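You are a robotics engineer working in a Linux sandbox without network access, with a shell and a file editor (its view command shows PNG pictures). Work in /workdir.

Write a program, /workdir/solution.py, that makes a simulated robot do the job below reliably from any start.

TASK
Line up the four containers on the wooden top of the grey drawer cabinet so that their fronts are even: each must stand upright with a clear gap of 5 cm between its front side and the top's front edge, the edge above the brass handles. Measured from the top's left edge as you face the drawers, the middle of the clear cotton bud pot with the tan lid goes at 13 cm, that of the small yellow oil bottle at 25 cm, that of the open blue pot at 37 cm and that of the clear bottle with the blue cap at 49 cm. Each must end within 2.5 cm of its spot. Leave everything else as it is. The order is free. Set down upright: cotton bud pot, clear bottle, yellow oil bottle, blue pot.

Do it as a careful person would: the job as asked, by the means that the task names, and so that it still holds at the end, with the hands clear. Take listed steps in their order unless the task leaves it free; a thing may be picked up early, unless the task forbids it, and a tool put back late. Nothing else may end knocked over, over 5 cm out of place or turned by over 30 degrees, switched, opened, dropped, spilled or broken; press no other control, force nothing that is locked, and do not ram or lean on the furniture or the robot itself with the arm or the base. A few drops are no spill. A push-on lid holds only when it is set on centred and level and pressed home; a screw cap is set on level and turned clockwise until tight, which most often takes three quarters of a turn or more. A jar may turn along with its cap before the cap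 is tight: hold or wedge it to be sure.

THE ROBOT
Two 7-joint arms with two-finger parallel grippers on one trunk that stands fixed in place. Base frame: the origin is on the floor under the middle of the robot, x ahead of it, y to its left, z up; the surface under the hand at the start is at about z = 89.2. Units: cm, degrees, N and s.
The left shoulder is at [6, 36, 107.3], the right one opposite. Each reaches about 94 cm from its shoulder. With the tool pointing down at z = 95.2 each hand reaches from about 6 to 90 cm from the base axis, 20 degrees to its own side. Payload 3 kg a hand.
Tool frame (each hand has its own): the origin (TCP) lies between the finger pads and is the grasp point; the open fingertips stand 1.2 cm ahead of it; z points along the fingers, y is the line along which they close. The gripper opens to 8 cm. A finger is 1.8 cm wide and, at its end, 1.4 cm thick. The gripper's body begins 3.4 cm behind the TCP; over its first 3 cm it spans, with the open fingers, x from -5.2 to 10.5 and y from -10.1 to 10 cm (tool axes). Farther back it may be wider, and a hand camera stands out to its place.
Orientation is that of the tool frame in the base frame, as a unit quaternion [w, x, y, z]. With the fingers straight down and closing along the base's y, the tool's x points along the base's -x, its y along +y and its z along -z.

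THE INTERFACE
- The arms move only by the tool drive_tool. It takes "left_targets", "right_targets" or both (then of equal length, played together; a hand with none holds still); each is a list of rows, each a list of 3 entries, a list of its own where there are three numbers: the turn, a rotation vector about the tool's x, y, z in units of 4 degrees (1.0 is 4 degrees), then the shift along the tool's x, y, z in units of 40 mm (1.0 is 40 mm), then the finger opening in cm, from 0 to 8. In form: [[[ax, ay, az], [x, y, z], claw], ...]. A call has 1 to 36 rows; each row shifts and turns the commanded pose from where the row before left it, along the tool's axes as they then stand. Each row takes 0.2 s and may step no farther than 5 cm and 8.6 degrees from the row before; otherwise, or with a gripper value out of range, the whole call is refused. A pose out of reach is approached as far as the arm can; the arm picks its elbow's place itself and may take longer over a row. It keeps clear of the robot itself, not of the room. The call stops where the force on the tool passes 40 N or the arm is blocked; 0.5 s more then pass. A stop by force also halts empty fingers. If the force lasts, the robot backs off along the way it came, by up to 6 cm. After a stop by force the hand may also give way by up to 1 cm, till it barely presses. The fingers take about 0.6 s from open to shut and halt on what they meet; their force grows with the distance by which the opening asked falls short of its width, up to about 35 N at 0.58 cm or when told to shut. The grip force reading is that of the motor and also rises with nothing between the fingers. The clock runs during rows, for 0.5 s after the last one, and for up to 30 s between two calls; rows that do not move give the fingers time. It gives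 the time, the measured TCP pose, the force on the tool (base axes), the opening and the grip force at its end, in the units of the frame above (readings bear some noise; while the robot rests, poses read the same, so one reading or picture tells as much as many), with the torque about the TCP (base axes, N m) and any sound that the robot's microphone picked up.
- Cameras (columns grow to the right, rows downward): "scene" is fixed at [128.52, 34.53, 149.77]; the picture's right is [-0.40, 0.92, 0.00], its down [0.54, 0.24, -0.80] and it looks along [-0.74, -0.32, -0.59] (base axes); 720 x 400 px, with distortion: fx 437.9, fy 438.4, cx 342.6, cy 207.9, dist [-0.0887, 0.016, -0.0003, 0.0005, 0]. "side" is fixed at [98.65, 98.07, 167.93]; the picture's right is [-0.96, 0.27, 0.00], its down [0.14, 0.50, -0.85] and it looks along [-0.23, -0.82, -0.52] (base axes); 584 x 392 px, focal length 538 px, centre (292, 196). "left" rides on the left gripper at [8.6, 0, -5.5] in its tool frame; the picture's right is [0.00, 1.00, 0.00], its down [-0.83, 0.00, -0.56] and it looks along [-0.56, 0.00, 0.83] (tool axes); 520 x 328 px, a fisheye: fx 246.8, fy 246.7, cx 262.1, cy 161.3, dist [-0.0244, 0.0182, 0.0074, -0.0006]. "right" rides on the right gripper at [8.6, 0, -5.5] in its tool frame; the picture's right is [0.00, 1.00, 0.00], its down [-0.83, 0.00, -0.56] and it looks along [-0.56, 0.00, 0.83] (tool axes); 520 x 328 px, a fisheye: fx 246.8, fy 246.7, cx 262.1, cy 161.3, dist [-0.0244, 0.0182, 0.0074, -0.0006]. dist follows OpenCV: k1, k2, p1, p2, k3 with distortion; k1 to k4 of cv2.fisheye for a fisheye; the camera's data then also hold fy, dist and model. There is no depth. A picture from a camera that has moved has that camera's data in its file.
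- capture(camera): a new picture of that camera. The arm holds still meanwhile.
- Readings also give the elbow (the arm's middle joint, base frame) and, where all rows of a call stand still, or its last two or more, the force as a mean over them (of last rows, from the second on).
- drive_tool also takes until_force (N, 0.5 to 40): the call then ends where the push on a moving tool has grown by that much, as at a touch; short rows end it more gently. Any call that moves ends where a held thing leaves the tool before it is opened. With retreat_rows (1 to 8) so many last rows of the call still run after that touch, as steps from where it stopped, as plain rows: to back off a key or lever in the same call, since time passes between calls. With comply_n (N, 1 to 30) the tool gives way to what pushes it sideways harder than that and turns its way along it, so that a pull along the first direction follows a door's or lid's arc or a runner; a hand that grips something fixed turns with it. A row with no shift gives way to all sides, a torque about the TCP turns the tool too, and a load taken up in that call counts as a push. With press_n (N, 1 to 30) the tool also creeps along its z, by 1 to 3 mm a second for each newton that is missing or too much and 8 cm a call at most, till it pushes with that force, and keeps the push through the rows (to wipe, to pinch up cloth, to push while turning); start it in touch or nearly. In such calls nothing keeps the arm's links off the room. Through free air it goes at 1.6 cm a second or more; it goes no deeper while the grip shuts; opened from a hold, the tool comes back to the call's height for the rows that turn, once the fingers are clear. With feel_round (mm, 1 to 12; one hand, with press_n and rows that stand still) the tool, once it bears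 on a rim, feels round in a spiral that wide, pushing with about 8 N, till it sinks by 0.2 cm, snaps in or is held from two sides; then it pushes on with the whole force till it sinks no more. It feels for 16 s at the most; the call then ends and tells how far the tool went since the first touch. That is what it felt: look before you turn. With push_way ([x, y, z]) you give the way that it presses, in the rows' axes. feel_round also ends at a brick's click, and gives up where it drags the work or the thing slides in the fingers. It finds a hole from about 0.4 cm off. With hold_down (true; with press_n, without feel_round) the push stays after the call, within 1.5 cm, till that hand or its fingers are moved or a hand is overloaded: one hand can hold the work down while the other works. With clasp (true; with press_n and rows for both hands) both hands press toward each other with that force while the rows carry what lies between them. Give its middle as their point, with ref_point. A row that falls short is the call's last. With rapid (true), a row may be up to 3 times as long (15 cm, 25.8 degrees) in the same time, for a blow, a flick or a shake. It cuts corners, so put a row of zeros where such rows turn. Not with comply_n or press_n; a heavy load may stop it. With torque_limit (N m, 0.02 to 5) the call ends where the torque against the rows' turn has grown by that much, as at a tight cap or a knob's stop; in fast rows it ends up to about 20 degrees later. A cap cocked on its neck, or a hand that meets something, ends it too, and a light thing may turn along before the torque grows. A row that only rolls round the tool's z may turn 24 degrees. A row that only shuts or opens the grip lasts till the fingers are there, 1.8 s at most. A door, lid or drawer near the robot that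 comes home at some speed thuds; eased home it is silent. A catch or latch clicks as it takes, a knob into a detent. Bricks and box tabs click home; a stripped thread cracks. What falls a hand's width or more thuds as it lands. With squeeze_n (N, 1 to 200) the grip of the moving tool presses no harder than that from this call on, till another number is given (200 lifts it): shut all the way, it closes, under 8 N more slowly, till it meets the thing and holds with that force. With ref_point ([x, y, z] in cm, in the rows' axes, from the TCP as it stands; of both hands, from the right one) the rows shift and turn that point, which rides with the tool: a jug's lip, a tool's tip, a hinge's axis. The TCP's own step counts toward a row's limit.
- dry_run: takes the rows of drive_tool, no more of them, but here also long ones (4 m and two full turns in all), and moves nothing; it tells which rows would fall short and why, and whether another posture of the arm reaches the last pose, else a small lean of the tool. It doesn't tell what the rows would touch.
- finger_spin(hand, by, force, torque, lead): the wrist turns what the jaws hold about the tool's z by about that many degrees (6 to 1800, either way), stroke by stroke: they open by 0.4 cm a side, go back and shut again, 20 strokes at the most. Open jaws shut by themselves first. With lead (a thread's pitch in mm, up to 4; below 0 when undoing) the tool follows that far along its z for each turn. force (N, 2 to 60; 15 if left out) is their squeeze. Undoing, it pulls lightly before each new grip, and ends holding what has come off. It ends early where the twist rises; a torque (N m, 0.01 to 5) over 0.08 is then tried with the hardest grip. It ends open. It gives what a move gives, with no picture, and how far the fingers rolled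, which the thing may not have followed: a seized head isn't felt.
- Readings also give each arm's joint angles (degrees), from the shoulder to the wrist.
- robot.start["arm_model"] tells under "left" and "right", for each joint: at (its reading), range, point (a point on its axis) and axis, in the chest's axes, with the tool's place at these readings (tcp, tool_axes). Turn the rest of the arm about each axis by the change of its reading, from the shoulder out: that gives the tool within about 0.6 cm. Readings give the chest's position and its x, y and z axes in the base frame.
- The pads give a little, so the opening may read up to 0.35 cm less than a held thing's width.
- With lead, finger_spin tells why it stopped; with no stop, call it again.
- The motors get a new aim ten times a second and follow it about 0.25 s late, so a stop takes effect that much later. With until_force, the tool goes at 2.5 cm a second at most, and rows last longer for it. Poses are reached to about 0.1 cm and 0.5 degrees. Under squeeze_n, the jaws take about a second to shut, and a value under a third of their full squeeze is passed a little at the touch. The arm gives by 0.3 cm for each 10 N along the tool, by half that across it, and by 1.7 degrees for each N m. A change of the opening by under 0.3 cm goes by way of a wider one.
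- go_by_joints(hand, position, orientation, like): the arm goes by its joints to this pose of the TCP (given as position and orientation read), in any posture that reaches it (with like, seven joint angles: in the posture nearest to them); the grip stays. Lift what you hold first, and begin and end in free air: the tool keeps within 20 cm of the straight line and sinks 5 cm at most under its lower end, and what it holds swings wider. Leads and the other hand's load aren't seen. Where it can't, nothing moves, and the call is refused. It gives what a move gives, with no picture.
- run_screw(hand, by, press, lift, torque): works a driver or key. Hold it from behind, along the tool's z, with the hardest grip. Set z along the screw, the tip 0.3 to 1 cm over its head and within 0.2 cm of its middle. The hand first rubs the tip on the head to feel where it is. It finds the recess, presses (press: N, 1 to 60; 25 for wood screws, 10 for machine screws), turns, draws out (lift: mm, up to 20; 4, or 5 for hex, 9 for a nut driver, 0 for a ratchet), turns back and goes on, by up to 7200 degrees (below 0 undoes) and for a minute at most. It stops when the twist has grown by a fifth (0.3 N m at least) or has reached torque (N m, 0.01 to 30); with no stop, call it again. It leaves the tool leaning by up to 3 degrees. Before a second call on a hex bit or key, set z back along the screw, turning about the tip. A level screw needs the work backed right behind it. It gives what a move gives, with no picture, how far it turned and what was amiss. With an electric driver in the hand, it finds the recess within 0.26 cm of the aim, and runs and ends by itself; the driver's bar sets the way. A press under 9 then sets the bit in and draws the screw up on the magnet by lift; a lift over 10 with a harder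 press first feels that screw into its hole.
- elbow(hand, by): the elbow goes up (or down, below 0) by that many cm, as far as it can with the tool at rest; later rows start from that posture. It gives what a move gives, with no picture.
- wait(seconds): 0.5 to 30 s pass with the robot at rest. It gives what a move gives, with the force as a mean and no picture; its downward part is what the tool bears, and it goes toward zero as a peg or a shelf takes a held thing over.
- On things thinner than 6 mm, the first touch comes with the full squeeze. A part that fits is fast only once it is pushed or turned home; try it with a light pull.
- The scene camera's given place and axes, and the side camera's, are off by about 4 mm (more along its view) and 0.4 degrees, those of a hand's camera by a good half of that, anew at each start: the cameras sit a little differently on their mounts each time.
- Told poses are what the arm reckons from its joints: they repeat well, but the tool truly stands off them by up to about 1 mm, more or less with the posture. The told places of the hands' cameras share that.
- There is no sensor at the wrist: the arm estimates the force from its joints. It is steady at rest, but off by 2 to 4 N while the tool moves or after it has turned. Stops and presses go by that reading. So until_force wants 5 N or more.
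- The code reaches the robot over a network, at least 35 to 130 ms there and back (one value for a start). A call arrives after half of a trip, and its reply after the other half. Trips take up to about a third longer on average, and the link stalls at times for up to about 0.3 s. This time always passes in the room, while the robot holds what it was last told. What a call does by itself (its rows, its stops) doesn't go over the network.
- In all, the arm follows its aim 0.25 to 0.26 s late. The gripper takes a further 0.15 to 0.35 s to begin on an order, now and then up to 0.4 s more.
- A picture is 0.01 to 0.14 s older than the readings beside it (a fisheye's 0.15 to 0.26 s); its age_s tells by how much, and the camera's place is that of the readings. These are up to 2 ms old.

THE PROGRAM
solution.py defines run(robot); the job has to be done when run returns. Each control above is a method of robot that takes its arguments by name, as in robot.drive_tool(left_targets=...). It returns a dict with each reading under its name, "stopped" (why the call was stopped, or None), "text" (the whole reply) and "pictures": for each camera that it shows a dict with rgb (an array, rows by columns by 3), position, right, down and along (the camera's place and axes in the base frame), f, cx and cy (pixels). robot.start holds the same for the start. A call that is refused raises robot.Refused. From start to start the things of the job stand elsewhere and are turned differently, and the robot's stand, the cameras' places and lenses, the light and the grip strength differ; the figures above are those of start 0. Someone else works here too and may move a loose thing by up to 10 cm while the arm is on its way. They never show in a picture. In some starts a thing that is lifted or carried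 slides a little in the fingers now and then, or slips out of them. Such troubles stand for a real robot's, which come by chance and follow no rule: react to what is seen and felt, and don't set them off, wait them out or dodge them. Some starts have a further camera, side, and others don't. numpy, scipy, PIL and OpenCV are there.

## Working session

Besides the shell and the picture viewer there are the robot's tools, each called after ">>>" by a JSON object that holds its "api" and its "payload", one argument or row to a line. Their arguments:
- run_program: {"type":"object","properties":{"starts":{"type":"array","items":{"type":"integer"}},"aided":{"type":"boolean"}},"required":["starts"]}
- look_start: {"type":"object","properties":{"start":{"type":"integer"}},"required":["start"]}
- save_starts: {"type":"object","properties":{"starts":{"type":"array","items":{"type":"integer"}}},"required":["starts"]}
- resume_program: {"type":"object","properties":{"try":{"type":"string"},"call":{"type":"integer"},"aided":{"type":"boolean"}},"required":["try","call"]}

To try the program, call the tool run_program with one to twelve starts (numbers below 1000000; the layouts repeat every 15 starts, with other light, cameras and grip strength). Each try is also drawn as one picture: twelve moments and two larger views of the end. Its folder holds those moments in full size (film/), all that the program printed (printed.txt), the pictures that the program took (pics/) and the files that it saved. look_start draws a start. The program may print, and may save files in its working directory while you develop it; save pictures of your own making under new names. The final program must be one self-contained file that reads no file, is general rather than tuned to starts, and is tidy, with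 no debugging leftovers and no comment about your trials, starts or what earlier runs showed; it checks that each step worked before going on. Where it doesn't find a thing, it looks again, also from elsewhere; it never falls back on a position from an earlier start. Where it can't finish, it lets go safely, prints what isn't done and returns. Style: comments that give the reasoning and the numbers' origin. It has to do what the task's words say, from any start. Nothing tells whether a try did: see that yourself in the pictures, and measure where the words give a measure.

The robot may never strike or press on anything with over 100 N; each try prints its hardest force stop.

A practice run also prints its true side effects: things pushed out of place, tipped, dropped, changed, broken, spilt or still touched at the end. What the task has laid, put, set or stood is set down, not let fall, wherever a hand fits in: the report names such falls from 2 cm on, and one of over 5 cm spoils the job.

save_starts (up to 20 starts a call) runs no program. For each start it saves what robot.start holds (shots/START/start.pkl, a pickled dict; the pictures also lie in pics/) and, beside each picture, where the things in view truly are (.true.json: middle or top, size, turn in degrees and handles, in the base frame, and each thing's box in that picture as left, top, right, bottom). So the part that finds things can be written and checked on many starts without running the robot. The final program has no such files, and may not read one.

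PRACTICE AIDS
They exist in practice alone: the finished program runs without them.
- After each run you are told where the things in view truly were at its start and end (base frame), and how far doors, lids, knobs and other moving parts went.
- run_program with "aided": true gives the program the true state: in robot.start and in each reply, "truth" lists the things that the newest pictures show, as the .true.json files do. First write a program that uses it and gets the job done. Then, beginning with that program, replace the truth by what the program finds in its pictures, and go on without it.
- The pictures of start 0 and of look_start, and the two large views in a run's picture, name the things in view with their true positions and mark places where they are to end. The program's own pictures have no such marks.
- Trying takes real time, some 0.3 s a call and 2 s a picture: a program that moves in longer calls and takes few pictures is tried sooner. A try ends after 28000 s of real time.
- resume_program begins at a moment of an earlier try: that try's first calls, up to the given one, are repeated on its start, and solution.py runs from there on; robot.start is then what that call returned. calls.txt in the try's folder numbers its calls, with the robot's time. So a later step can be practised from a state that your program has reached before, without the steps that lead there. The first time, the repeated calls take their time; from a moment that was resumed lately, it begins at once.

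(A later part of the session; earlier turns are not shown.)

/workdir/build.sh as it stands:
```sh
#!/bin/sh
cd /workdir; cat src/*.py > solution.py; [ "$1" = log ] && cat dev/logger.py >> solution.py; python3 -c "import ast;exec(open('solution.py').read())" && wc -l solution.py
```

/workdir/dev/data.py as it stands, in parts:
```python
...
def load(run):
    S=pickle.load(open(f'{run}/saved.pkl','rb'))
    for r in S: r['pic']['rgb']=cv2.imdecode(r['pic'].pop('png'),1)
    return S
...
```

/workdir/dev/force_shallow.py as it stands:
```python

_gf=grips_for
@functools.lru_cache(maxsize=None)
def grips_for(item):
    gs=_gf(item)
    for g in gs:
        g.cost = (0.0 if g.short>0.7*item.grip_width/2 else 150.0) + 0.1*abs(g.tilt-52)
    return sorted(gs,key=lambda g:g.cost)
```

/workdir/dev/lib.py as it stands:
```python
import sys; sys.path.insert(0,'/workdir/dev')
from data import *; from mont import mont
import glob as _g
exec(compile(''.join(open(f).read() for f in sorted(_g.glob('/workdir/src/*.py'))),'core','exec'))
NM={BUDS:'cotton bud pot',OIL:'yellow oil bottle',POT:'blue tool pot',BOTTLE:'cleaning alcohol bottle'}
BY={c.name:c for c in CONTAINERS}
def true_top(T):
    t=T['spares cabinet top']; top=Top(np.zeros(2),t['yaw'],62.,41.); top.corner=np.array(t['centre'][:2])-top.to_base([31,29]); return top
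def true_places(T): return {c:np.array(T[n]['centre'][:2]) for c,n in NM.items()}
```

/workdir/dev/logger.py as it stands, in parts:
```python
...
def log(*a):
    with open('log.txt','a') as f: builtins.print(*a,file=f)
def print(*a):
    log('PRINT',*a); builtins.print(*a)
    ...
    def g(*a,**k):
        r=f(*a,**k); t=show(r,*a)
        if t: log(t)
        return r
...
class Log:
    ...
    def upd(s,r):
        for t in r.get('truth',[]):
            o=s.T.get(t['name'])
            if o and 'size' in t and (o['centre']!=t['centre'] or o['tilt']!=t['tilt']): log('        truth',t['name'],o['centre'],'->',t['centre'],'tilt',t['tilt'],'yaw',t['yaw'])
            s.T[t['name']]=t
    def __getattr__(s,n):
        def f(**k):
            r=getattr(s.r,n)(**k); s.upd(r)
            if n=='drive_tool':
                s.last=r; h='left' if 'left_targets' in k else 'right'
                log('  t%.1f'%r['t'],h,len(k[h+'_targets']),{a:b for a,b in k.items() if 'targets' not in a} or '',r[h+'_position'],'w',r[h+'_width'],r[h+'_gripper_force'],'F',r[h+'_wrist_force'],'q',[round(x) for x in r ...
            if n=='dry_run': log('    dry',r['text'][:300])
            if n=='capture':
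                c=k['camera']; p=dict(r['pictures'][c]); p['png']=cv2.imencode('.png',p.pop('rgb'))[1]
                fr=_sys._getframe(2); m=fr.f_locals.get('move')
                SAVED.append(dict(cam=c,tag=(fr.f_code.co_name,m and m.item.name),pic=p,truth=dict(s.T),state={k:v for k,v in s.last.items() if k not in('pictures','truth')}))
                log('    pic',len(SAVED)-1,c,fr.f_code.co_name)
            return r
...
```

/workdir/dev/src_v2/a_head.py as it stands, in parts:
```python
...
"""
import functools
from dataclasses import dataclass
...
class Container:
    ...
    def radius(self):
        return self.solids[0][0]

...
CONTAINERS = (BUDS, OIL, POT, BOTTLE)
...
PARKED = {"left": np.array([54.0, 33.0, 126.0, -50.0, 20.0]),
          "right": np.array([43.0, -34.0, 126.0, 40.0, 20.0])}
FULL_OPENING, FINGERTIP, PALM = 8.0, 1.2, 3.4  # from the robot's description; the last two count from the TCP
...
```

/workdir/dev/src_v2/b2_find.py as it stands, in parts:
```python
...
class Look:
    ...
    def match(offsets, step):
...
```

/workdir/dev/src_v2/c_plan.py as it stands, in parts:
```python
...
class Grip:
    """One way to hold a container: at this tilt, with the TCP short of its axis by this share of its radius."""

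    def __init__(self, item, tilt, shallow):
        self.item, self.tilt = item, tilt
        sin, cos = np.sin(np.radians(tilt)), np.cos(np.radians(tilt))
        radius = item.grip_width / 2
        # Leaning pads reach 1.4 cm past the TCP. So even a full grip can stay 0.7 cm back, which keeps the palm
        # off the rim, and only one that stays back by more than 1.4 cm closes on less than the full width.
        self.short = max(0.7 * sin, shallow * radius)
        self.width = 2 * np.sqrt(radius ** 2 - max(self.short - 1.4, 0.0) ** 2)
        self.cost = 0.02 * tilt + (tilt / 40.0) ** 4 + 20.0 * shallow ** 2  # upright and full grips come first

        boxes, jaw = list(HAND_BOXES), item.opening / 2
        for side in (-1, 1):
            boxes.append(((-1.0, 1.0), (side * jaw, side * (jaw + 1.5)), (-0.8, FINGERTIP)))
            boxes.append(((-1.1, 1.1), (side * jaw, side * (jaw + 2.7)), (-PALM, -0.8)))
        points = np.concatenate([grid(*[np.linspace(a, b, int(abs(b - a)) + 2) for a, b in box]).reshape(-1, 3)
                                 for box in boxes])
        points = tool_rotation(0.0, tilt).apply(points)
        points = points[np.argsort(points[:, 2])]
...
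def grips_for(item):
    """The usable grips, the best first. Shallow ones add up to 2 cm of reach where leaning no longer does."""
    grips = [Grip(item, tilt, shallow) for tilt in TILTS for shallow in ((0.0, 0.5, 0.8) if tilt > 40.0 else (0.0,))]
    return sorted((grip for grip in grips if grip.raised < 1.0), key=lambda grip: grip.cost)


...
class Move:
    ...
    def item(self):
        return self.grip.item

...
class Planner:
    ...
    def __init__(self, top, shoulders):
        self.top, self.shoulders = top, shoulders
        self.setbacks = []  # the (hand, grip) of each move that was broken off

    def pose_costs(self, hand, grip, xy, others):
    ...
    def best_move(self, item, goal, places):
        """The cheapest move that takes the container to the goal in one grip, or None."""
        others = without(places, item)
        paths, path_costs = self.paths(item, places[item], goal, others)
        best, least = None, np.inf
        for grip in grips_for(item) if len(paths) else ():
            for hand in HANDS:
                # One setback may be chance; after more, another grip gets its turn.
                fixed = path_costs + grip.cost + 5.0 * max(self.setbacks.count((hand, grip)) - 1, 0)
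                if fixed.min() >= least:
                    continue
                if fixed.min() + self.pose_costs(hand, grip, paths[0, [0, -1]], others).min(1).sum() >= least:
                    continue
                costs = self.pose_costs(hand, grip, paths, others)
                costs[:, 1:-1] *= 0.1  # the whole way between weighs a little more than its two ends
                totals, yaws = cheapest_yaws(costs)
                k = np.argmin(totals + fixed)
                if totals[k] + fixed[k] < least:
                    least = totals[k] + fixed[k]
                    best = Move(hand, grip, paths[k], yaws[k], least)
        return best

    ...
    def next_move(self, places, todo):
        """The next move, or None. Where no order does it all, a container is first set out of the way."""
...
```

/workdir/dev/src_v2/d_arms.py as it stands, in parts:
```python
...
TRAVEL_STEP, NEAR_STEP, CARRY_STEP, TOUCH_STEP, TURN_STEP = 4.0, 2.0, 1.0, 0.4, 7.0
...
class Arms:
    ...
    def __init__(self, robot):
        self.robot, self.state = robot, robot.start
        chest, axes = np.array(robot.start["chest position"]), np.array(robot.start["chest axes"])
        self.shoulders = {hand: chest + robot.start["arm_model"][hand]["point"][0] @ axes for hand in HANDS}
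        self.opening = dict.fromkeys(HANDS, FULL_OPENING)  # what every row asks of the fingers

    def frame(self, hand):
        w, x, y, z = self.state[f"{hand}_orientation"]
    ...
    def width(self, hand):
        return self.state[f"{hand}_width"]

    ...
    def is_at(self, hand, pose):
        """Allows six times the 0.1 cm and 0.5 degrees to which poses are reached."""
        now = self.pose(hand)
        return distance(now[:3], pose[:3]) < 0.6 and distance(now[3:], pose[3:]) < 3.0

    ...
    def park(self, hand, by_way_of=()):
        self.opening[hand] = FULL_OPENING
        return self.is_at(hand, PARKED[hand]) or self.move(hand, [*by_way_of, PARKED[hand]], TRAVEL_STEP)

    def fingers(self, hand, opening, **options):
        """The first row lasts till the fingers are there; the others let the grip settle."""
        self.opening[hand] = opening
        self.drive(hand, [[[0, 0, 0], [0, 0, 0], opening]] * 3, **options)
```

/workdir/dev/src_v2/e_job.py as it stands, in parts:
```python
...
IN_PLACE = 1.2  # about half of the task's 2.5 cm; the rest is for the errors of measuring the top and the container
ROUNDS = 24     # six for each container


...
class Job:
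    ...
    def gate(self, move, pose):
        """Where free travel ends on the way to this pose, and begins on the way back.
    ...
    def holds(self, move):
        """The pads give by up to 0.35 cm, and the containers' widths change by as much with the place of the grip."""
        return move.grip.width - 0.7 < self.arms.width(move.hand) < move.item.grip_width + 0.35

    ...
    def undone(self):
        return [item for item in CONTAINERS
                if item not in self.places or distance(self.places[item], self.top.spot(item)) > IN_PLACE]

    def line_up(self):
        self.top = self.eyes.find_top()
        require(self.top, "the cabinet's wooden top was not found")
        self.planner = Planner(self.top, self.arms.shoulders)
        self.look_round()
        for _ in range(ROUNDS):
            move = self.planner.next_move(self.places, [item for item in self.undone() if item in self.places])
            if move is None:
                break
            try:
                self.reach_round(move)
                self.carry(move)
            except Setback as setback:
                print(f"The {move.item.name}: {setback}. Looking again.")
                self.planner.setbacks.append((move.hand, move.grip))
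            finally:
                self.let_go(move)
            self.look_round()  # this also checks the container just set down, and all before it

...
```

```bash
cd /workdir/runs; for s in 0 10 26; do echo "== $s"; grep -E "MOVE|dry" 010_start$s/log.txt | awk '/MOVE/{m=$0;next} /fall short/{print m; print $0}' | cut -c1-310 | awk '!seen[substr($0,1,45)]++' | head -12; done
```

```text
== 0
MOVE cotton bud pot left t55 s2.9 y-10>20 c7.4 [98.39 14.24]>[83.91 19.45]
    dry left hand would fall short: row 1, 2, 3 (row 1: joint 1 at its end (1 is at the shoulder); short by 0.8 cm and 0.0 degrees; another posture of the arm reaches the last pose)
MOVE cotton bud pot left t48 s2.9 y-15>-15 c10.0 [98.27 14.24]>[83.91 19.45]
MOVE cotton bud pot left t55 s2.9 y-10>20 c12.4 [98.34 14.34]>[83.91 19.45]
MOVE cotton bud pot left t55 s2.9 y-10>20 c17.5 [98.4  14.29]>[83.91 19.45]
MOVE cotton bud pot left t48 s2.9 y-15>-15 c20.2 [98.37 14.15]>[83.91 19.45]
MOVE cotton bud pot left t55 s2.9 y-10>20 c22.0 [98.26 14.24]>[83.91 19.45]
    dry left hand would fall short: row 1, 2 (row 1: joint 1 at its end (1 is at the shoulder); short by 0.6 cm and 0.0 degrees; another posture of the arm reaches the last pose)
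MOVE cotton bud pot left t55 s2.9 y-10>20 c27.4 [98.36 14.29]>[83.91 19.45]
MOVE cotton bud pot left t48 s2.9 y-15>-15 c30.1 [98.36 14.15]>[83.91 19.45]
MOVE cotton bud pot left t55 s2.9 y-10>20 c32.3 [98.29 14.34]>[83.91 19.45]
MOVE cotton bud pot left t62 s2.9 y0>45 c35.4 [98.38 14.3 ]>[83.91 19.45]
== 10
MOVE cotton bud pot left t48 s2.9 y-15>-35 c14.0 [95.88 10.92]>[76.6  19.38]
    dry left hand would fall short: row 1, 2 (row 1: joint 1 at its end (1 is at the shoulder); short by 1.0 cm and 0.0 degrees; another posture of the arm reaches the last pose)
MOVE blue pot left t42 s2.8 y-45>-55 c7.5 [ 77.46 -12.58]>[59.62  2.4 ]
    dry left hand would fall short: row 1, 2, 3, 4 (row 1: joint 1 at its end (1 is at the shoulder); short by 1.4 cm and 0.0 degrees; another posture of the arm reaches the last pose)
MOVE blue pot left t42 s2.8 y-45>-55 c7.6 [ 77.65 -12.63]>[59.62  2.4 ]
MOVE blue pot left t42 s2.8 y-45>-55 c12.4 [ 77.7  -12.53]>[59.62  2.4 ]
MOVE blue pot left t42 s2.8 y-45>-55 c17.7 [ 77.7  -12.67]>[59.62  2.4 ]
MOVE blue pot left t48 s2.8 y-40>-90 c21.7 [ 77.7  -12.49]>[59.62  2.4 ]
MOVE blue pot left t48 s2.8 y-45>-90 c21.5 [ 77.65 -12.53]>[59.62  2.4 ]
    dry left hand would fall short: row 1 (row 1: joint 1 at its end (1 is at the shoulder); short by 0.3 cm and 0.0 degrees; another posture of the arm reaches the last pose)
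MOVE blue pot left t42 s2.8 y-45>-55 c22.6 [ 77.56 -12.53]>[59.62  2.4 ]
MOVE blue pot left t48 s2.8 y-45>-90 c26.6 [ 77.65 -12.63]>[59.62  2.4 ]
== 26
MOVE blue pot left t42 s2.8 y-50>-55 c22.9 [ 80.33 -15.96]>[59.75  2.54]
    dry left hand would fall short: row 1, 2, 3, 4, 5, 6, 7 (row 1: joint 1 at its end (1 is at the shoulder); short by 5.9 cm and 0.0 degrees; another posture of the arm reaches the last pose)
MOVE blue pot left t42 s2.8 y-50>-55 c29.9 [ 80.78 -16.01]>[59.75  2.54]
MOVE blue pot left t48 s2.8 y-50>-85 c31.5 [ 80.73 -15.96]>[59.75  2.54]
MOVE blue pot left t42 s2.8 y-50>-60 c34.7 [ 80.73 -16.05]>[59.75  2.54]
MOVE blue pot left t48 s2.8 y-50>-85 c36.6 [ 80.69 -15.96]>[59.75  2.54]
MOVE blue pot left t42 s2.8 y-50>-55 c39.8 [ 80.73 -16.09]>[59.75  2.54]
MOVE blue pot left t48 s2.8 y-50>-85 c41.3 [ 80.68 -16.09]>[59.75  2.54]
MOVE blue pot left t42 s2.8 y-50>-60 c44.6 [ 80.73 -16.05]>[59.75  2.54]
MOVE blue pot left t48 s2.8 y-50>-85 c46.0 [ 80.68 -16.05]>[59.75  2.54]
MOVE blue pot left t42 s2.8 y-50>-60 c49.3 [ 80.63 -16.  ]>[59.75  2.54]
MOVE blue pot left t48 s2.8 y-50>-85 c50.9 [ 80.63 -16.05]>[59.75  2.54]
```

```bash
cd /workdir; python3 - <<'E'
import pickle,numpy as np
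np.set_printoptions(suppress=True,precision=2,linewidth=150)
s=pickle.load(open('shots/0/start.pkl','rb'))
for h in('left','right'):
    m=s['arm_model'][h]
    for k,v in m.items(): print(h,k,np.array(v).tolist() if k!='axis' else np.round(v,2).tolist())
E
grep -n -B6 "fall short" runs/010_start10/log.txt | grep -E "left 1[0-9]|left [0-9]|dry" | cut -c1-200 | head -8;  grep -n -B6 "fall short" runs/010_start0/log.txt | grep -E "left 1[0-9]|left [0-9]|dry" | cut -c1-200 | head -8; cat dev/t_ik.py | head -60
```

```text
left at [6.05, -8.05, 5.92, 111.19, 0.84, 76.81, 11.82]
left range [[-164.0, 164.0], [-99.0, 99.0], [-164.0, 164.0], [6.0, 174.0], [-164.0, 164.0], [-33.0, 179.0], [-209.0, 119.0]]
left point [[6.0, 36.0, 0.0], [6.0, 36.0, 0.0], [1.6, 36.47, 31.29], [9.59, 34.76, 32.44], [48.02, 26.66, 31.71], [48.02, 26.66, 31.71], [56.63, 24.88, 21.01]]
left axis [[0.0, 0.0, -1.0], [0.11, 0.99, 0.0], [0.14, -0.01, -0.99], [0.21, 0.98, 0.01], [-0.95, 0.2, 0.23], [0.2, 0.98, 0.0], [0.0, -0.0, 1.0]]
left slides [False, False, False, False, False, False, False]
left tcp [56.63, 24.88, 11.01]
left tool_axes [[-1.0, -0.0016, 0.0], [-0.0016, 1.0, 0.0002], [0.0, 0.0002, -1.0]]
right at [12.07, -3.16, 5.16, 104.12, 0.28, 79.08, 17.07]
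right range [[-164.0, 164.0], [-99.0, 99.0], [-164.0, 164.0], [6.0, 174.0], [-164.0, 164.0], [-33.0, 179.0], [-209.0, 119.0]]
right point [[6.0, -36.0, 0.0], [6.0, -36.0, 0.0], [4.3, -36.36, 31.55], [12.16, -33.92, 32.0], [49.67, -22.29, 32.8], [49.67, -22.29, 32.8], [58.07, -19.69, 22.09]]
right axis [[0.0, 0.0, 1.0], [-0.21, 0.98, 0.0], [-0.05, -0.01, 1.0], [-0.3, 0.96, -0.0], [0.94, 0.29, -0.19], [-0.3, 0.96, -0.0], [-0.0, -0.0, -1.0]]
right slides [False, False, False, False, False, False, False]
right tcp [58.06, -19.7, 12.09]
right tool_axes [[-1.0, -0.0019, 0.0007], [-0.0019, 1.0, -0.0004], [-0.0007, -0.0004, -1.0]]
227-  t251.9 left 10  [80.21, 15.28, 110.04] w 8.0 0.0 F [0.2, -1.0, -0.1] q [137, -56, -102, 96, -91, 39, 49]  
230:    dry left hand would fall short: row 1, 2 (row 1: joint 1 at its end (1 is at the shoulder); short by 1.0 cm and 0.0 degrees; another posture of the arm reaches the last pose)
283-  t298.2 left 12  [66.93, -2.17, 109.22] w 8.0 0.1 F [0.6, 0.7, 0.2] q [150, -34, -114, 108, -48, 20, 16]  
286:    dry left hand would fall short: row 1, 2, 3, 4 (row 1: joint 1 at its end (1 is at the shoulder); short by 1.4 cm and 0.0 degrees; another posture of the arm reaches the last pose)
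296-  t305.2 left 12  [67.23, -2.02, 109.01] w 8.0 0.0 F [1.3, 0.3, 0.2] q [151, -35, -114, 108, -48, 21, 16]  
299:    dry left hand would fall short: row 1, 2, 3, 4 (row 1: joint 1 at its end (1 is at the shoulder); short by 1.4 cm and 0.0 degrees; another posture of the arm reaches the last pose)
309-  t312.1 left 12  [67.13, -1.97, 108.93] w 8.0 0.1 F [-0.5, 1.2, -1.0] q [151, -35, -114, 108, -48, 20, 16]  
312:    dry left hand would fall short: row 1, 2, 3, 4 (row 1: joint 1 at its end (1 is at the shoulder); short by 1.5 cm and 0.0 degrees; another posture of the arm reaches the last pose)
113-  t132.2 left 10  [81.0, 17.29, 111.42] w 7.97 0.1 F [2.6, -1.6, 0.1] q [145, -37, -124, 96, -86, 20, 64]  
116:    dry left hand would fall short: row 1, 2, 3 (row 1: joint 1 at its end (1 is at the shoulder); short by 0.8 cm and 0.0 degrees; another posture of the arm reaches the last pose)
126-  t140.2 left 10  [81.07, 17.48, 111.28] w 7.97 0.0 F [0.0, 0.7, 0.1] q [142, -40, -120, 96, -90, 22, 63]  
129:    dry left hand would fall short: row 1, 2, 3 (row 1: joint 1 at its end (1 is at the shoulder); short by 0.8 cm and 0.0 degrees; another posture of the arm reaches the last pose)
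139-  t148.1 left 10  [82.7, 18.44, 110.25] w 7.97 0.1 F [1.1, -0.9, 0.3] q [143, -44, -119, 92, -72, 25, 41]  
142:    dry left hand would fall short: row 1, 2, 3 (row 1: joint 1 at its end (1 is at the shoulder); short by 1.4 cm and 0.0 degrees; another posture of the arm reaches the last pose)
176-  t171.6 left 10  [80.76, 17.44, 111.43] w 7.97 0.1 F [0.5, 0.6, 0.4] q [149, -33, -131, 96, -82, 16, 63]  
179:    dry left hand would fall short: row 1, 2, 3 (row 1: joint 1 at its end (1 is at the shoulder); short by 0.8 cm and 0.0 degrees; another posture of the arm reaches the last pose)
from lib import *
np.set_printoptions(suppress=True,linewidth=200)
D,M=pickle.load(open('/workdir/runs/006_start5/probe.pkl','rb'))
def fk(m,q,st):
    R=Rotation.identity(); t=np.zeros(3); P=[];X=[]
    for k in range(7):
        p=R.apply(m['point'][k])+t; a=R.apply(m['axis'][k]); P.append(p);X.append(a)
        r=Rotation.from_rotvec(a*np.radians(q[k]-m['at'][k])); R=r*R; t=r.apply(t-p)+p
    C=np.array(st['chest position']);A=np.array(st['chest axes'])
    return C+np.array(P)@A,np.array(X)@A,C+(R.apply(m['tcp'])+t)@A
if __name__=='__main__':
  for d,tilt,tw,p,ok,st in D:
    if tw in(30,-30,20,-20): continue
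    q=st['left_joint angles']; P,X,tcp=fk(M['left'],q,st)
    f=tool_rotation(*p[3:]).apply([0,0,1]); w=wrist_of(P[0],p[:3],f)
    n=np.cross(w-P[0],f); n/=np.linalg.norm(n); n6=X[5]*np.sign(X[5][:2]@heading(135))
    w_,x,y,z=st['left_orientation']; er=(Rotation.from_quat([x,y,z,w_]).inv()*tool_rotation(*p[3:])).magnitude()*57.3
    if tw or not ok: print(d,tilt,tw,'' if ok and er<1.5 else 'SHORT %.1f %.1f'%(np.linalg.norm(st['left_position']-p[:3]),er),np.round(q).astype(int)[2:6],'dw',(P[5]-w).round(1),'roll true %.0f model %.0f'%(np.degrees(np.arcsin(n6[2])),np.degrees(np.arcsin(n[2]))),'low %.1f %.1f'%(min(P[5,2],P[5,2]+7.5*n6[2])-89.2-5.5,min(w[2],w[2]+7.5*n[2])-89.2-5.5),'elb %.0f'%(P[3,2]-89.2))
```

```bash
cd /workdir/runs; grep -n -A24 "MOVE cotton bud pot left t55 s2.9 y-25" 010_start10/log.txt | grep -E " t[0-9]|MOVE|dry" | cut -c1-200; grep -n -A30 "MOVE blue pot left t48 s2.8 y-30>-85 c38" 010_start11/log.txt | grep -E " t[0-9]|MOVE|dry" | cut -c1-200; python3 - <<'E'
import re,glob,numpy as np
for h in('left','right'):
    Q=[]
    for f in glob.glob('/workdir/runs/00[5789]*/log.txt')+glob.glob('/workdir/runs/010*/log.txt'):
        Q+=[eval(q) for q in re.findall(h+r' \d+ .* q (\[.*?\])',open(f).read())]
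    Q=np.array(Q); print(h,Q.min(0),Q.max(0))
E
```

```text
239:MOVE cotton bud pot left t55 s2.9 y-25>-65 c18.4 [96.42 10.71]>[76.6  19.38]
240-  t258.3 left 10  [80.38, 18.12, 111.29] w 8.0 0.2 F [0.3, -0.2, 1.0] q [131, -59, -101, 98, -90, 27, 38]  
243-    dry every row is in reach
244-  t269.1 left 14 {'until_force': 10.0} [93.92, 12.15, 101.24] w 8.0 0.2 F [-0.1, 1.2, 0.2] q [164, -82, -108, 51, -85, 27, 16]  
248-  t272.6 left 13 {'until_force': 7.0} [93.65, 11.91, 96.58] w 8.0 0.1 F [-0.4, -0.5, 0.9] q [164, -86, -107, 51, -91, 25, 19]  
250-  t275.1 left 3 {'squeeze_n': 30.0} [93.65, 11.92, 96.64] w 6.54 24.5 F [-0.6, -0.9, 0.6] q [164, -86, -107, 51, -92, 25, 19]  
252-  t276.8 left 5  [93.6, 12.0, 98.19] w 6.54 24.5 F [-1.2, 0.7, -0.8] q [163, -85, -107, 52, -91, 26, 19]  
258-  t279.5 left 9  [87.23, 14.89, 98.17] w 6.54 25.2 F [-0.5, -0.2, -0.6] q [147, -75, -111, 78, -102, 22, 38]  
263-  t282.2 left 9  [81.07, 18.38, 98.29] w 6.54 25.1 F [-1.9, -0.9, -1.5] q [132, -79, -104, 95, -82, 20, 2]  
405:MOVE blue pot left t48 s2.8 y-30>-85 c38.0 [ 82.49 -14.7 ]>[59.34  2.36]
406-  t590.9 left 13  [68.6, -6.53, 110.13] w 7.97 0.0 F [0.0, -0.4, 4.4] q [-96, -34, 126, 101, 60, 16, -36]  
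409-    dry every row is in reach
410-  t601.2 left 13 {'until_force': 10.0} [80.5, -13.65, 100.27] w 7.97 0.0 F [-1.3, -2.6, 0.0] q [-120, -66, 134, 58, 63, 24, -24]  
416-  t605.1 left 14 {'until_force': 7.0} [79.99, -13.2, 95.65] w 7.97 0.1 F [1.2, -0.9, -1.3] q [-121, -67, 139, 61, 64, 19, -28]  
418-  t607.4 left 3 {'squeeze_n': 30.0} [79.77, -13.08, 95.74] w 5.75 22.0 F [-5.0, 6.1, -1.1] q [-120, -66, 139, 62, 64, 19, -28]  
420-  t609.9 left 5  [79.87, -13.21, 97.21] w 5.51 21.5 F [-2.6, 4.2, -0.5] q [-120, -66, 138, 62, 63, 20, -28]  
425-  t611.5 left 6 {'until_force': 7.0} [79.8, -13.18, 97.12] w 5.48 21.3 F [-2.1, 0.2, 2.1] q [-120, -66, 138, 62, 64, 20, -28] stopped in row 3 (left hand): the force on the tool changed by as much
427-  t613.5 left 3  [79.76, -13.19, 97.11] w 7.97 0.0 F [0.9, -1.1, -1.4] q [-120, -65, 138, 62, 64, 20, -28]  
428-  t615.1 left 5  [79.96, -13.22, 100.16] w 7.97 0.1 F [0.5, -0.9, 0.2] q [-120, -63, 136, 62, 63, 23, -26]  
429-  t617.2 left 7  [79.94, -13.21, 110.17] w 7.97 0.0 F [0.3, -1.7, 0.3] q [-118, -58, 129, 59, 58, 32, -20]  
430-  t621.2 left 16  [53.99, 33.04, 125.89] w 7.97 0.0 F [2.7, -2.9, 0.8] q [-43, -27, 32, 117, 32, 78, -68]  
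left [-141  -86 -144   33 -112  -29 -122] [164  73 141 142 102 112  90]
right [-11 -61 -53  44 -48 -10 -56] [ 76  49  37 163  60  94  76]
```

```bash
cd /workdir; cat > dev/post.py <<'E'
import re,glob,sys,numpy as np
for f in sorted(glob.glob('/workdir/runs/%s*/log.txt'%sys.argv[1])):
    out={'left':[],'right':[]}; gate=None
    for l in open(f):
        m=re.match(r'MOVE (.*) (left|right) t(\d+)',l)
        if m: gate=m; continue
        m=re.match(r'  t[\d.]+ (left|right) \w+ .*?\[(.*?)\] w .* q (\[.*?\])',l)
        if m:
            p=eval('[%s]'%m[2]); q=eval(m[3])
            if gate: out[m[1]].append('%s%s(%d,%d,%d)'%(gate[1][0],gate[3],*q[:3])); gate=None
            elif abs(p[2]-126)<.5: out[m[1]].append('P%d,%d'%(q[0],q[2]))
    print(f.split('/')[-2][4:],' '.join(out['left'][:12]),'||',' '.join(out['right'][:8]))
E
python3 dev/post.py '00[89]'; python3 dev/post.py 010
```

```text
start18 P16,-14 y10(25,27,-2) P15,-14 c42(28,26,-11) P10,-10 || P9,-8 b10(14,33,7) P14,-12 c0(15,10,0) P18,-14
start19 P12,-12 y0(23,39,2) P14,-13 c20(20,30,-7) P19,-17 b10(34,35,2) P18,-16 || P12,-10 c0(22,13,14) P14,-11 b0(15,32,8) P15,-12
start20 P10,-10 y28(9,-5,17) P1,-3 c10(13,28,10) P-1,-1 || P16,-13 b0(26,27,-1) P23,-18 c0(29,-9,0) P23,-18
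start21 P14,-13 c10(21,29,-2) P9,-9 y10(21,22,8) P15,-14 b10(29,36,1) P1,-3 || P13,-11 c0(21,17,11) P15,-13 b0(17,39,8) P6,-6
start23 P16,-15 c35(29,26,-7) P10,-10 y28(21,29,3) P34,-29 y10(42,35,-19) P50,-40 || P14,-12 c0(23,22,8) P15,-13 b0(17,42,1) P20,-15
start24 P13,-12 y10(21,20,4) P14,-13 c28(26,22,-7) P14,-12 || P14,-11 b0(15,29,8) P8,-7 c0(10,6,11) P12,-10
start25 P7,-8 c20(16,28,0) P8,-8 y28(22,29,2) P37,-31 || P11,-10 b0(14,37,11) P-2,-1 c0(0,8,23) P2,-3
start26 P14,-13 c0(28,21,10) P15,-14 y28(26,21,-3) P27,-23 c35(32,28,-22) P34,-29 c42(38,26,-27) P34,-29 c55(38,27,-23) P18,-16 c55(22,25,-4) || P14,-12 c0(22,14,10) P13,-11 b0(17,35,6) P19,-15
start27 P10,-10 y28(19,12,4) P11,-11 c28(19,26,-5) P12,-11 || P14,-12 b0(19,47,5) P5,-6 c0(10,14,14) P8,-8
start28 P9,-9 c20(16,24,-2) P10,-9 y20(20,29,2) P50,-40 || P10,-9 b0(16,35,8) P13,-11 c0(15,2,5) P17,-14
start0 P10,-10 y28(19,19,0) P36,-30 y10(39,33,-25) P39,-32 c42(42,29,-32) P42,-35 b20(48,35,-27) P19,-17 || P15,-12 c0(25,29,6) P17,-14
start1 P12,-11 y28(22,17,2) P15,-14 c35(25,24,-9) P22,-19 || P18,-14 b0(17,26,4) P20,-15 c0(23,0,-2) P19,-15 c0(24,-1,0) P18,-14 c10(20,-11,2)
start10 P8,-8 c20(17,28,-1) P5,-6 y28(26,35,5) P-120,134 c42(-118,-37,127) P-46,34 P-51,37 || P13,-11 b0(15,36,10) P-1,-1 c0(2,8,21) P3,-4
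start11 P16,-15 y28(26,20,-4) P28,-24 c35(33,28,-23) P42,-34 || P19,-15 c0(27,14,4) P20,-15 b0(23,35,-2) P27,-20
start14 P8,-8 y10(21,28,6) P6,-7 c28(15,24,-1) P12,-11 || P13,-11 b0(18,46,4) P7,-8 c0(9,15,8) P12,-11
start2 P7,-7 y0(23,46,6) P6,-6 c35(24,26,3) P-2,0 || P13,-11 b0(10,27,6) P15,-12 c0(16,0,1) P17,-14
start21 P14,-13 c10(22,29,-2) P12,-11 y10(22,23,8) P10,-10 b10(26,36,5) P0,-2 b0(19,26,13) P1,-2 || P13,-11 c0(22,17,11) P14,-12 b0(17,40,8) P5,-6
start7 P10,-10 P9,-9 P11,-10 c10(19,19,5) P2,-3 y28(14,41,8) P61,-47 || P12,-10 P11,-10 b0(19,35,3) P18,-14 c0(18,-4,-2) P18,-14
start0 P10,-10 c48(20,18,-6) P8,-9 c48(31,-8,6) P125,-140 c48(158,-27,-144) P84,-54 c42(143,-49,-114) P84,-53 c55(145,-37,-124) P85,-53 c55(142,-40,-120) || P15,-12
start10 P8,-8 c42(15,8,1) P5,-6 c42(16,12,0) P2,-4 y42(21,20,5) P88,-54 c48(127,-39,-105) P86,-53 c48(129,-43,-106) P86,-53 c42(141,-44,-113) || P13,-11 c42(21,-31,3) P9,-8
start11 P16,-15 y42(27,11,-4) P-121,134 c42(-116,-28,128) P-115,132 c42(-18,25,34) P-51,37 c48(-12,24,26) P-52,38 b42(-86,-21,114) P-51,37 b42(-95,-26,122) || P19,-15 c42(23,-22,10) P3,-5 c42(14,-21,22) P44,-30
start26 P14,-13 b42(28,10,1) P13,-12 b42(28,15,2) P12,-12 b48(27,16,3) P13,-13 y42(24,11,-2) P129,-143 c42(153,-24,-137) P84,-54 c42(140,-39,-116) || P14,-12 c42(22,-23,13) P42,-29 P43,-29 P43,-29 P44,-29 P43,-29 P44,-30
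```

```bash
cd /workdir; python3 - <<'E'
def sub(p,a,b):
    s=open(p).read(); assert s.count(a)==1,(p,a,s.count(a)); open(p,'w').write(s.replace(a,b))
p='src/c_plan.py'
sub(p,'''    """One way to hold a container: at this tilt, with the TCP short of its axis by this share of its radius."""''',
'''    """One way to hold a container: at this tilt, with the pads' middles or, if shallow, with their ends."""''')
sub(p,'''        # Leaning pads reach 1.4 cm past the TCP. So even a full grip can stay 0.7 cm back, which keeps the palm
        # off the rim, and only one that stays back by more than 1.4 cm closes on less than the full width.
        self.short = max(0.7 * sin, shallow * radius)
        self.width = 2 * np.sqrt(radius ** 2 - max(self.short - 1.4, 0.0) ** 2)
        self.cost = 0.02 * tilt + (tilt / 40.0) ** 4 + 20.0 * shallow ** 2  # upright and full grips come first
''','''        # How far the TCP stays short of the container's axis. Leaning pads reach 1.4 cm past the TCP, so even a full
        # grip can give up half of that, which keeps the palm off the rim. A round thing is squeezed out of the pads
        # if they end much before its widest part: a quarter of the radius is safe, less 0.4 cm for errors.
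        self.short = 1.4 + radius / 4 - 0.4 if shallow else 0.7 * sin
        self.cost = 0.02 * tilt + (tilt / 40.0) ** 4 + 10.0 * shallow  # upright and full grips come first
''')
sub(p,'''Shallow ones add up to 2 cm of reach where''','''Shallow ones add a good cm of reach where''')
sub(p,'''for shallow in ((0.0, 0.5, 0.8) if tilt > 40.0 else (0.0,))]''','''for shallow in (False, True) if tilt > 40.0 or not shallow]''')
sub(p,'''        self.setbacks = []  # the (hand, grip) of each move that was broken off
''','''        self.setbacks = []  # the moves that were broken off

    def distrust(self, hand, grip):
        """The cost of past setbacks. One with a grip and two with a hand may be chance; after more, others get a turn."""
        grips = [move.grip for move in self.setbacks if move.hand == hand and move.item is grip.item]
        return 5.0 * (max(grips.count(grip) - 1, 0) + max(len(grips) - 2, 0) ** 2)
''')
sub(p,'''                # One setback may be chance; after more, another grip gets its turn.
                fixed = path_costs + grip.cost + 5.0 * max(self.setbacks.count((hand, grip)) - 1, 0)
''','''                fixed = path_costs + grip.cost + self.distrust(hand, grip)
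''')
p='src/d_arms.py'
sub(p,'''  # what every row asks of the fingers
''','''  # what every row asks of the fingers
        self.parked_joints = {}
''')
sub(p,'''        self.opening[hand] = FULL_OPENING
        return self.is_at(hand, PARKED[hand]) or self.move(hand, [*by_way_of, PARKED[hand]], TRAVEL_STEP)
''','''        self.opening[hand] = FULL_OPENING
        if self.is_at(hand, PARKED[hand]) or self.move(hand, [*by_way_of, PARKED[hand]], TRAVEL_STEP):
            self.unwind(hand)
        return self.is_at(hand, PARKED[hand])

    def unwind(self, hand):
        """Give a parked arm the posture back in which it first parked.

        A round trip of the tool is not one of the joints: left alone, the elbow wanders outward and the shoulder
        winds up toward its stop. Up to 15 degrees of that do no harm.
        """
        joints = self.state[f"{hand}_joint angles"]
        first = self.parked_joints.setdefault(hand, list(joints))
        if np.abs(np.subtract(joints, first)).max() > 15.0:
            with contextlib.suppress(self.robot.Refused):  # the dry run before each grip tells if the posture won't do
                self.state = self.robot.go_by_joints(hand=hand, position=self.state[f"{hand}_position"],
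                                                     orientation=self.state[f"{hand}_orientation"], like=first)
''')
sub('src/a_head.py','import functools','import contextlib\nimport functools')
p='src/e_job.py'
sub(p,'''        return move.grip.width - 0.7 < self.arms.width(move.hand) < move.item.grip_width + 0.35''','''        return -0.7 < self.arms.width(move.hand) - move.item.grip_width < 0.35''')
sub(p,'''ROUNDS = 24     # six for each container
''','''PATIENCE = 8    # the setbacks after which a container is given up
''')
sub(p,'''        for _ in range(ROUNDS):
            move = self.planner.next_move(self.places, [item for item in self.undone() if item in self.places])
''','''        for _ in range(PATIENCE * len(CONTAINERS)):
            failed = [move.item for move in self.planner.setbacks]
            todo = [item for item in self.undone() if item in self.places and failed.count(item) < PATIENCE]
            move = self.planner.next_move(self.places, todo)
''')
sub(p,'''self.planner.setbacks.append((move.hand, move.grip))''','''self.planner.setbacks.append(move)''')
p='dev/logger.py'
sub(p,'''            if n=='dry_run':''','''            if n=='go_by_joints':
                s.last=r; h=k['hand']; log('  t%.1f'%r['t'],h,'J','',r[h+'_position'],'w',r[h+'_width'],'F',r[h+'_wrist_force'],'q',[round(x) for x in r[h+'_joint angles']],r['stopped'] or '')
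            if n=='dry_run':''')
sub(p,'''            r=getattr(s.r,n)(**k); s.upd(r)
''','''            try: r=getattr(s.r,n)(**k)
            except s.Refused as e: log('REFUSED',n,e); raise
            s.upd(r)
''')
sub('dev/force_shallow.py','g.short>0.7*item.grip_width/2','g.short>1')
E
./build.sh log; cat dev/force_shallow.py >> solution.py; python3 - <<'E'
exec(open('/workdir/solution.py').read())
for c in CONTAINERS:
    print(c.name,[(int(g.tilt),round(float(g.short),1),round(float(g.height),1)) for g in grips_for(c)][:5])
E
```

```text
1143 solution.py
cotton bud pot [(55, 1.9, 7.5), (48, 1.9, 7.5), (42, 1.9, 7.5), (62, 1.9, 7.5), (55, 0.6, 8.7)]
yellow oil bottle [(48, 1.3, 4.3), (42, 1.3, 3.4), (48, 0.5, 4.3), (42, 0.5, 3.4), (35, 0.4, 3.4)]
blue pot [(55, 1.9, 6.5), (48, 1.9, 6.5), (42, 1.9, 6.5), (62, 1.9, 7.0), (55, 0.6, 7.5)]
clear bottle [(55, 1.6, 12.9), (48, 1.6, 12.9), (42, 1.6, 12.9), (62, 1.6, 12.9), (55, 0.6, 12.9)]
```

>>> {"api": "run_program", "payload": {
  "starts": [0,10,11,26],
  "aided": true
}}

```text
start 0: the program ran to its end; ended at 170 s after 99 calls; force stops 0; side effects: none; picture: runs/011_start0/film.png
truly, at the start (base frame, cm): cotton bud pot middle [93.8, 15.2, 93.9], turned 41.0 degrees; spares cabinet top middle [85.4, -7.6, 88.1], turned -45.0 degrees; cleaning alcohol bottle middle [67.4, -2.0, 96.0], turned 176.0 degrees; yellow oil bottle middle [77.4, 2.7, 92.2], turned 101.0 degrees; blue tool pot middle [80.0, -5.3, 93.5], turned -157.0 degrees; cap middle [67.4, -2.0, 102.1], turned 176.0 degrees; top right parts cabinet drawer middle [90.8, -31.2, 112.5], slid to 0.0 (shut 0.0, open 12.5); middle right parts cabinet drawer middle [90.8, -31.2, 102.7], slid to 0.0 (shut 0.0, open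 12.5); top middle parts cabinet drawer middle [99.9, -22.1, 112.5], slid to 0.0 (shut 0.0, open 12.5); bottom right parts cabinet drawer middle [90.8, -31.2, 93.0], slid to 0.0 (shut 0.0, open 12.5)
truly, at the end (base frame, cm): cotton bud pot middle [83.3, 19.4, 93.9], turned 43.0 degrees; spares cabinet top middle [85.4, -7.6, 88.1], turned -45.0 degrees; cleaning alcohol bottle middle [58.3, -5.9, 96.0], turned 175.0 degrees; yellow oil bottle middle [74.1, 11.8, 92.2], turned 91.0 degrees; blue tool pot middle [66.8, 2.4, 93.5], turned -177.0 degrees; cap middle [58.3, -5.9, 102.1], turned 175.0 degrees
truly, parts that move: top right parts cabinet drawer slides from 0 (shut) to 125 (open) mm: 0 at the start, 0 to 0 on the way, 0 at the end; middle right parts cabinet drawer slides from 0 (shut) to 125 (open) mm: 0 at the start, 0 to 0 on the way, 0 at the end; top middle parts cabinet drawer slides from 0 (shut) to 125 (open) mm: 0 at the start, 0 to 0 on the way, 0 at the end; bottom right parts cabinet drawer slides from 0 (shut) to 125 (open) mm: 0 at the start, 0 to 0 on the way, 0 at the end; top spares cabinet drawer slides from 0 (shut) to 475 (open) mm: 0 at the start, 0 to 0 on the way, 0 at the end; top left parts cabinet drawer slides from 0 (shut) to 125 (open) mm: 0 at the start, 0 to 0 on the way, 0 at the end; middle left parts cabinet drawer slides from 0 (shut) to 125 (open) mm: 0 at the start, 0 to 0 on the way, 0 at the end; bottom left parts cabinet drawer slides from 0 (shut) to 125 (open) mm: 0 at the start, 0 to 0 on the way, 0 at the end
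The yellow oil bottle: the carry was stopped. Looking again.
All four containers stand on their spots.

start 10: the program ran to its end; ended at 222 s after 134 calls; force stops 0; side effects: none; picture: runs/011_start10/film.png
truly, at the start (base frame, cm): cotton bud pot middle [85.3, 13.3, 93.9], turned 37.0 degrees; spares cabinet top middle [78.4, -7.6, 88.1], turned -45.0 degrees; cleaning alcohol bottle middle [60.7, -14.0, 96.0], turned -60.0 degrees; yellow oil bottle middle [85.3, 0.8, 92.2], turned -46.0 degrees; blue tool pot middle [77.4, -12.4, 93.5], turned -104.0 degrees; cap middle [60.7, -14.0, 102.1], turned -60.0 degrees; top right parts cabinet drawer middle [83.7, -31.2, 112.5], slid to 0.0 (shut 0.0, open 12.5); middle right parts cabinet drawer middle [83.7, -31.2, 102.7], slid to 0.0 (shut 0.0, open 12.5); top middle parts cabinet drawer middle [92.9, -22.1, 112.5], slid to 0.0 (shut 0.0, open 12.5); bottom right parts cabinet drawer middle [83.7, -31.2, 93.0], slid to 0.0 (shut 0.0, open 12.5); middle middle parts cabinet drawer middle [92.9, -22.1, 102.7], slid to 0.0 (shut 0.0, open 12.5)
truly, at the end (base frame, cm): cotton bud pot middle [76.7, 19.3, 93.9], turned 31.0 degrees; spares cabinet top middle [78.4, -7.6, 88.1], turned -45.0 degrees; cleaning alcohol bottle middle [60.7, -14.0, 96.0], turned -60.0 degrees; yellow oil bottle middle [66.1, 12.6, 92.2], turned -25.0 degrees; blue tool pot middle [59.9, 2.3, 93.5], turned -64.0 degrees; cap middle [60.7, -14.0, 102.1], turned -60.0 degrees; top right parts cabinet drawer middle [83.7, -31.2, 112.5], slid to 0.0 (shut 0.0, open 12.5)
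truly, parts that move: top right parts cabinet drawer slides from 0 (shut) to 125 (open) mm: 0 at the start, 0 to 0 on the way, 0 at the end; middle right parts cabinet drawer slides from 0 (shut) to 125 (open) mm: 0 at the start, 0 to 0 on the way, 0 at the end; top middle parts cabinet drawer slides from 0 (shut) to 125 (open) mm: 0 at the start, 0 to 0 on the way, 0 at the end; bottom right parts cabinet drawer slides from 0 (shut) to 125 (open) mm: 0 at the start, 0 to 0 on the way, 0 at the end; middle middle parts cabinet drawer slides from 0 (shut) to 125 (open) mm: 0 at the start, 0 to 0 on the way, 0 at the end; top spares cabinet drawer slides from 0 (shut) to 475 (open) mm: 0 at the start, 0 to 0 on the way, 0 at the end; top left parts cabinet drawer slides from 0 (shut) to 125 (open) mm: 0 at the start, 0 to 0 on the way, 0 at the end; middle left parts cabinet drawer slides from 0 (shut) to 125 (open) mm: 0 at the start, 0 to 0 on the way, 0 at the end
The clear bottle: it stands off the planned place. Looking again.
The clear bottle: it stands off the planned place. Looking again.
The clear bottle: it stands off the planned place. Looking again.
The clear bottle: it stands off the planned place. Looking again.
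The clear bottle: it stands off the planned place. Looking again.
The clear bottle: it stands off the planned place. Looking again.
The clear bottle: it stands off the planned place. Looking again.
The clear bottle: it stands off the planned place. Looking again.
Not done: the clear bottle was last seen 13.6 cm from its spot.

start 11: the program ran to its end; ended at 201 s after 113 calls; force stops 0; side effects: none; picture: runs/011_start11/film.png
truly, at the start (base frame, cm): cotton bud pot middle [92.3, 15.5, 93.9], turned -156.0 degrees; spares cabinet top middle [78.4, -7.6, 88.1], turned -45.0 degrees; cleaning alcohol bottle middle [59.9, -3.4, 96.0], turned -2.0 degrees; yellow oil bottle middle [82.0, 4.7, 92.2], turned -6.0 degrees; blue tool pot middle [74.5, -10.1, 93.5], turned 13.0 degrees; cap middle [59.9, -3.4, 102.1], turned -2.0 degrees; top right parts cabinet drawer middle [83.7, -31.2, 112.5], slid to 0.0 (shut 0.0, open 12.5); middle right parts cabinet drawer middle [83.7, -31.2, 102.7], slid to 0.0 (shut 0.0, open 12.5)
truly, at the end (base frame, cm): cotton bud pot middle [76.4, 19.3, 93.9], turned -153.0 degrees; spares cabinet top middle [78.4, -7.6, 88.1], turned -45.0 degrees; cleaning alcohol bottle middle [50.8, -6.1, 96.0], turned -2.0 degrees; yellow oil bottle middle [66.3, 12.2, 92.2], turned -37.0 degrees; blue tool pot middle [59.5, 2.2, 93.5], turned -2.0 degrees; cap middle [50.8, -6.1, 102.1], turned -2.0 degrees; top right parts cabinet drawer middle [83.7, -31.2, 112.5], slid to 0.0 (shut 0.0, open 12.5)
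truly, parts that move: top right parts cabinet drawer slides from 0 (shut) to 125 (open) mm: 0 at the start, 0 to 0 on the way, 0 at the end; middle right parts cabinet drawer slides from 0 (shut) to 125 (open) mm: 0 at the start, 0 to 0 on the way, 0 at the end; top spares cabinet drawer slides from 0 (shut) to 475 (open) mm: 0 at the start, 0 to 0 on the way, 0 at the end; bottom right parts cabinet drawer slides from 0 (shut) to 125 (open) mm: 0 at the start, 0 to 0 on the way, 0 at the end; middle middle parts cabinet drawer slides from 0 (shut) to 125 (open) mm: 0 at the start, 0 to 0 on the way, 0 at the end; top middle parts cabinet drawer slides from 0 (shut) to 125 (open) mm: 0 at the start, 0 to 0 on the way, 0 at the end; bottom middle parts cabinet drawer slides from 0 (shut) to 125 (open) mm: 0 at the start, 0 to 0 on the way, 0 at the end; middle left parts cabinet drawer slides from 0 (shut) to 125 (open) mm: 0 at the start, 0 to 0 on the way, 0 at the end
The cotton bud pot: it is not where it stood. Looking again.
All four containers stand on their spots.

start 26: the program ran to its end; ended at 215 s after 122 calls; force stops 0; side effects: none; picture: runs/011_start26/film.png
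truly, at the start (base frame, cm): cotton bud pot middle [92.3, 15.5, 93.9], turned -156.0 degrees; spares cabinet top middle [78.3, -7.6, 88.1], turned -45.0 degrees; cleaning alcohol bottle middle [59.9, -3.5, 96.0], turned -2.0 degrees; yellow oil bottle middle [82.0, 4.7, 92.2], turned -6.0 degrees; blue tool pot middle [74.5, -10.1, 93.5], turned 13.0 degrees; cap middle [59.9, -3.5, 102.1], turned -2.0 degrees; top right parts cabinet drawer middle [83.7, -31.3, 112.5], slid to 0.0 (shut 0.0, open 12.5); middle right parts cabinet drawer middle [83.7, -31.3, 102.7], slid to 0.0 (shut 0.0, open 12.5); bottom right parts cabinet drawer middle [83.7, -31.3, 93.0], slid to 0.0 (shut 0.0, open 12.5); top middle parts cabinet drawer middle [92.8, -22.1, 112.5], slid to 0.0 (shut 0.0, open 12.5); middle middle parts cabinet drawer middle [92.8, -22.1, 102.7], slid to 0.0 (shut 0.0, open 12.5); bottom middle parts cabinet drawer middle [92.8, -22.1, 93.0], slid to 0.0 (shut 0.0, open 12.5); top spares cabinet drawer middle [72.5, -1.8, 77.9], slid to 0.0 (shut 0.0, open 47.5)
truly, at the end (base frame, cm): cotton bud pot middle [77.0, 19.4, 93.9], turned -150.0 degrees; spares cabinet top middle [78.3, -7.6, 88.1], turned -45.0 degrees; cleaning alcohol bottle middle [50.4, -6.8, 96.0], turned -2.0 degrees; yellow oil bottle middle [66.8, 12.2, 92.2], turned -35.0 degrees; blue tool pot middle [59.9, 2.1, 93.5], turned -6.0 degrees; cap middle [50.4, -6.8, 102.1], turned -2.0 degrees; top right parts cabinet drawer middle [83.7, -31.3, 112.5], slid to 0.0 (shut 0.0, open 12.5)
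truly, parts that move: top right parts cabinet drawer slides from 0 (shut) to 125 (open) mm: 0 at the start, 0 to 0 on the way, 0 at the end; middle right parts cabinet drawer slides from 0 (shut) to 125 (open) mm: 0 at the start, 0 to 0 on the way, 0 at the end; bottom right parts cabinet drawer slides from 0 (shut) to 125 (open) mm: 0 at the start, 0 to 0 on the way, 0 at the end; top middle parts cabinet drawer slides from 0 (shut) to 125 (open) mm: 0 at the start, 0 to 0 on the way, 0 at the end; middle middle parts cabinet drawer slides from 0 (shut) to 125 (open) mm: 0 at the start, 0 to 0 on the way, 0 at the end; bottom middle parts cabinet drawer slides from 0 (shut) to 125 (open) mm: 0 at the start, 0 to 0 on the way, 0 at the end; top spares cabinet drawer slides from 0 (shut) to 475 (open) mm: 0 at the start, 0 to 0 on the way, 0 at the end; middle left parts cabinet drawer slides from 0 (shut) to 125 (open) mm: 0 at the start, 0 to 0 on the way, 0 at the end
The clear bottle: it stands off the planned place. Looking again.
The blue pot: it is not where it stood. Looking again.
All four containers stand on their spots.
```

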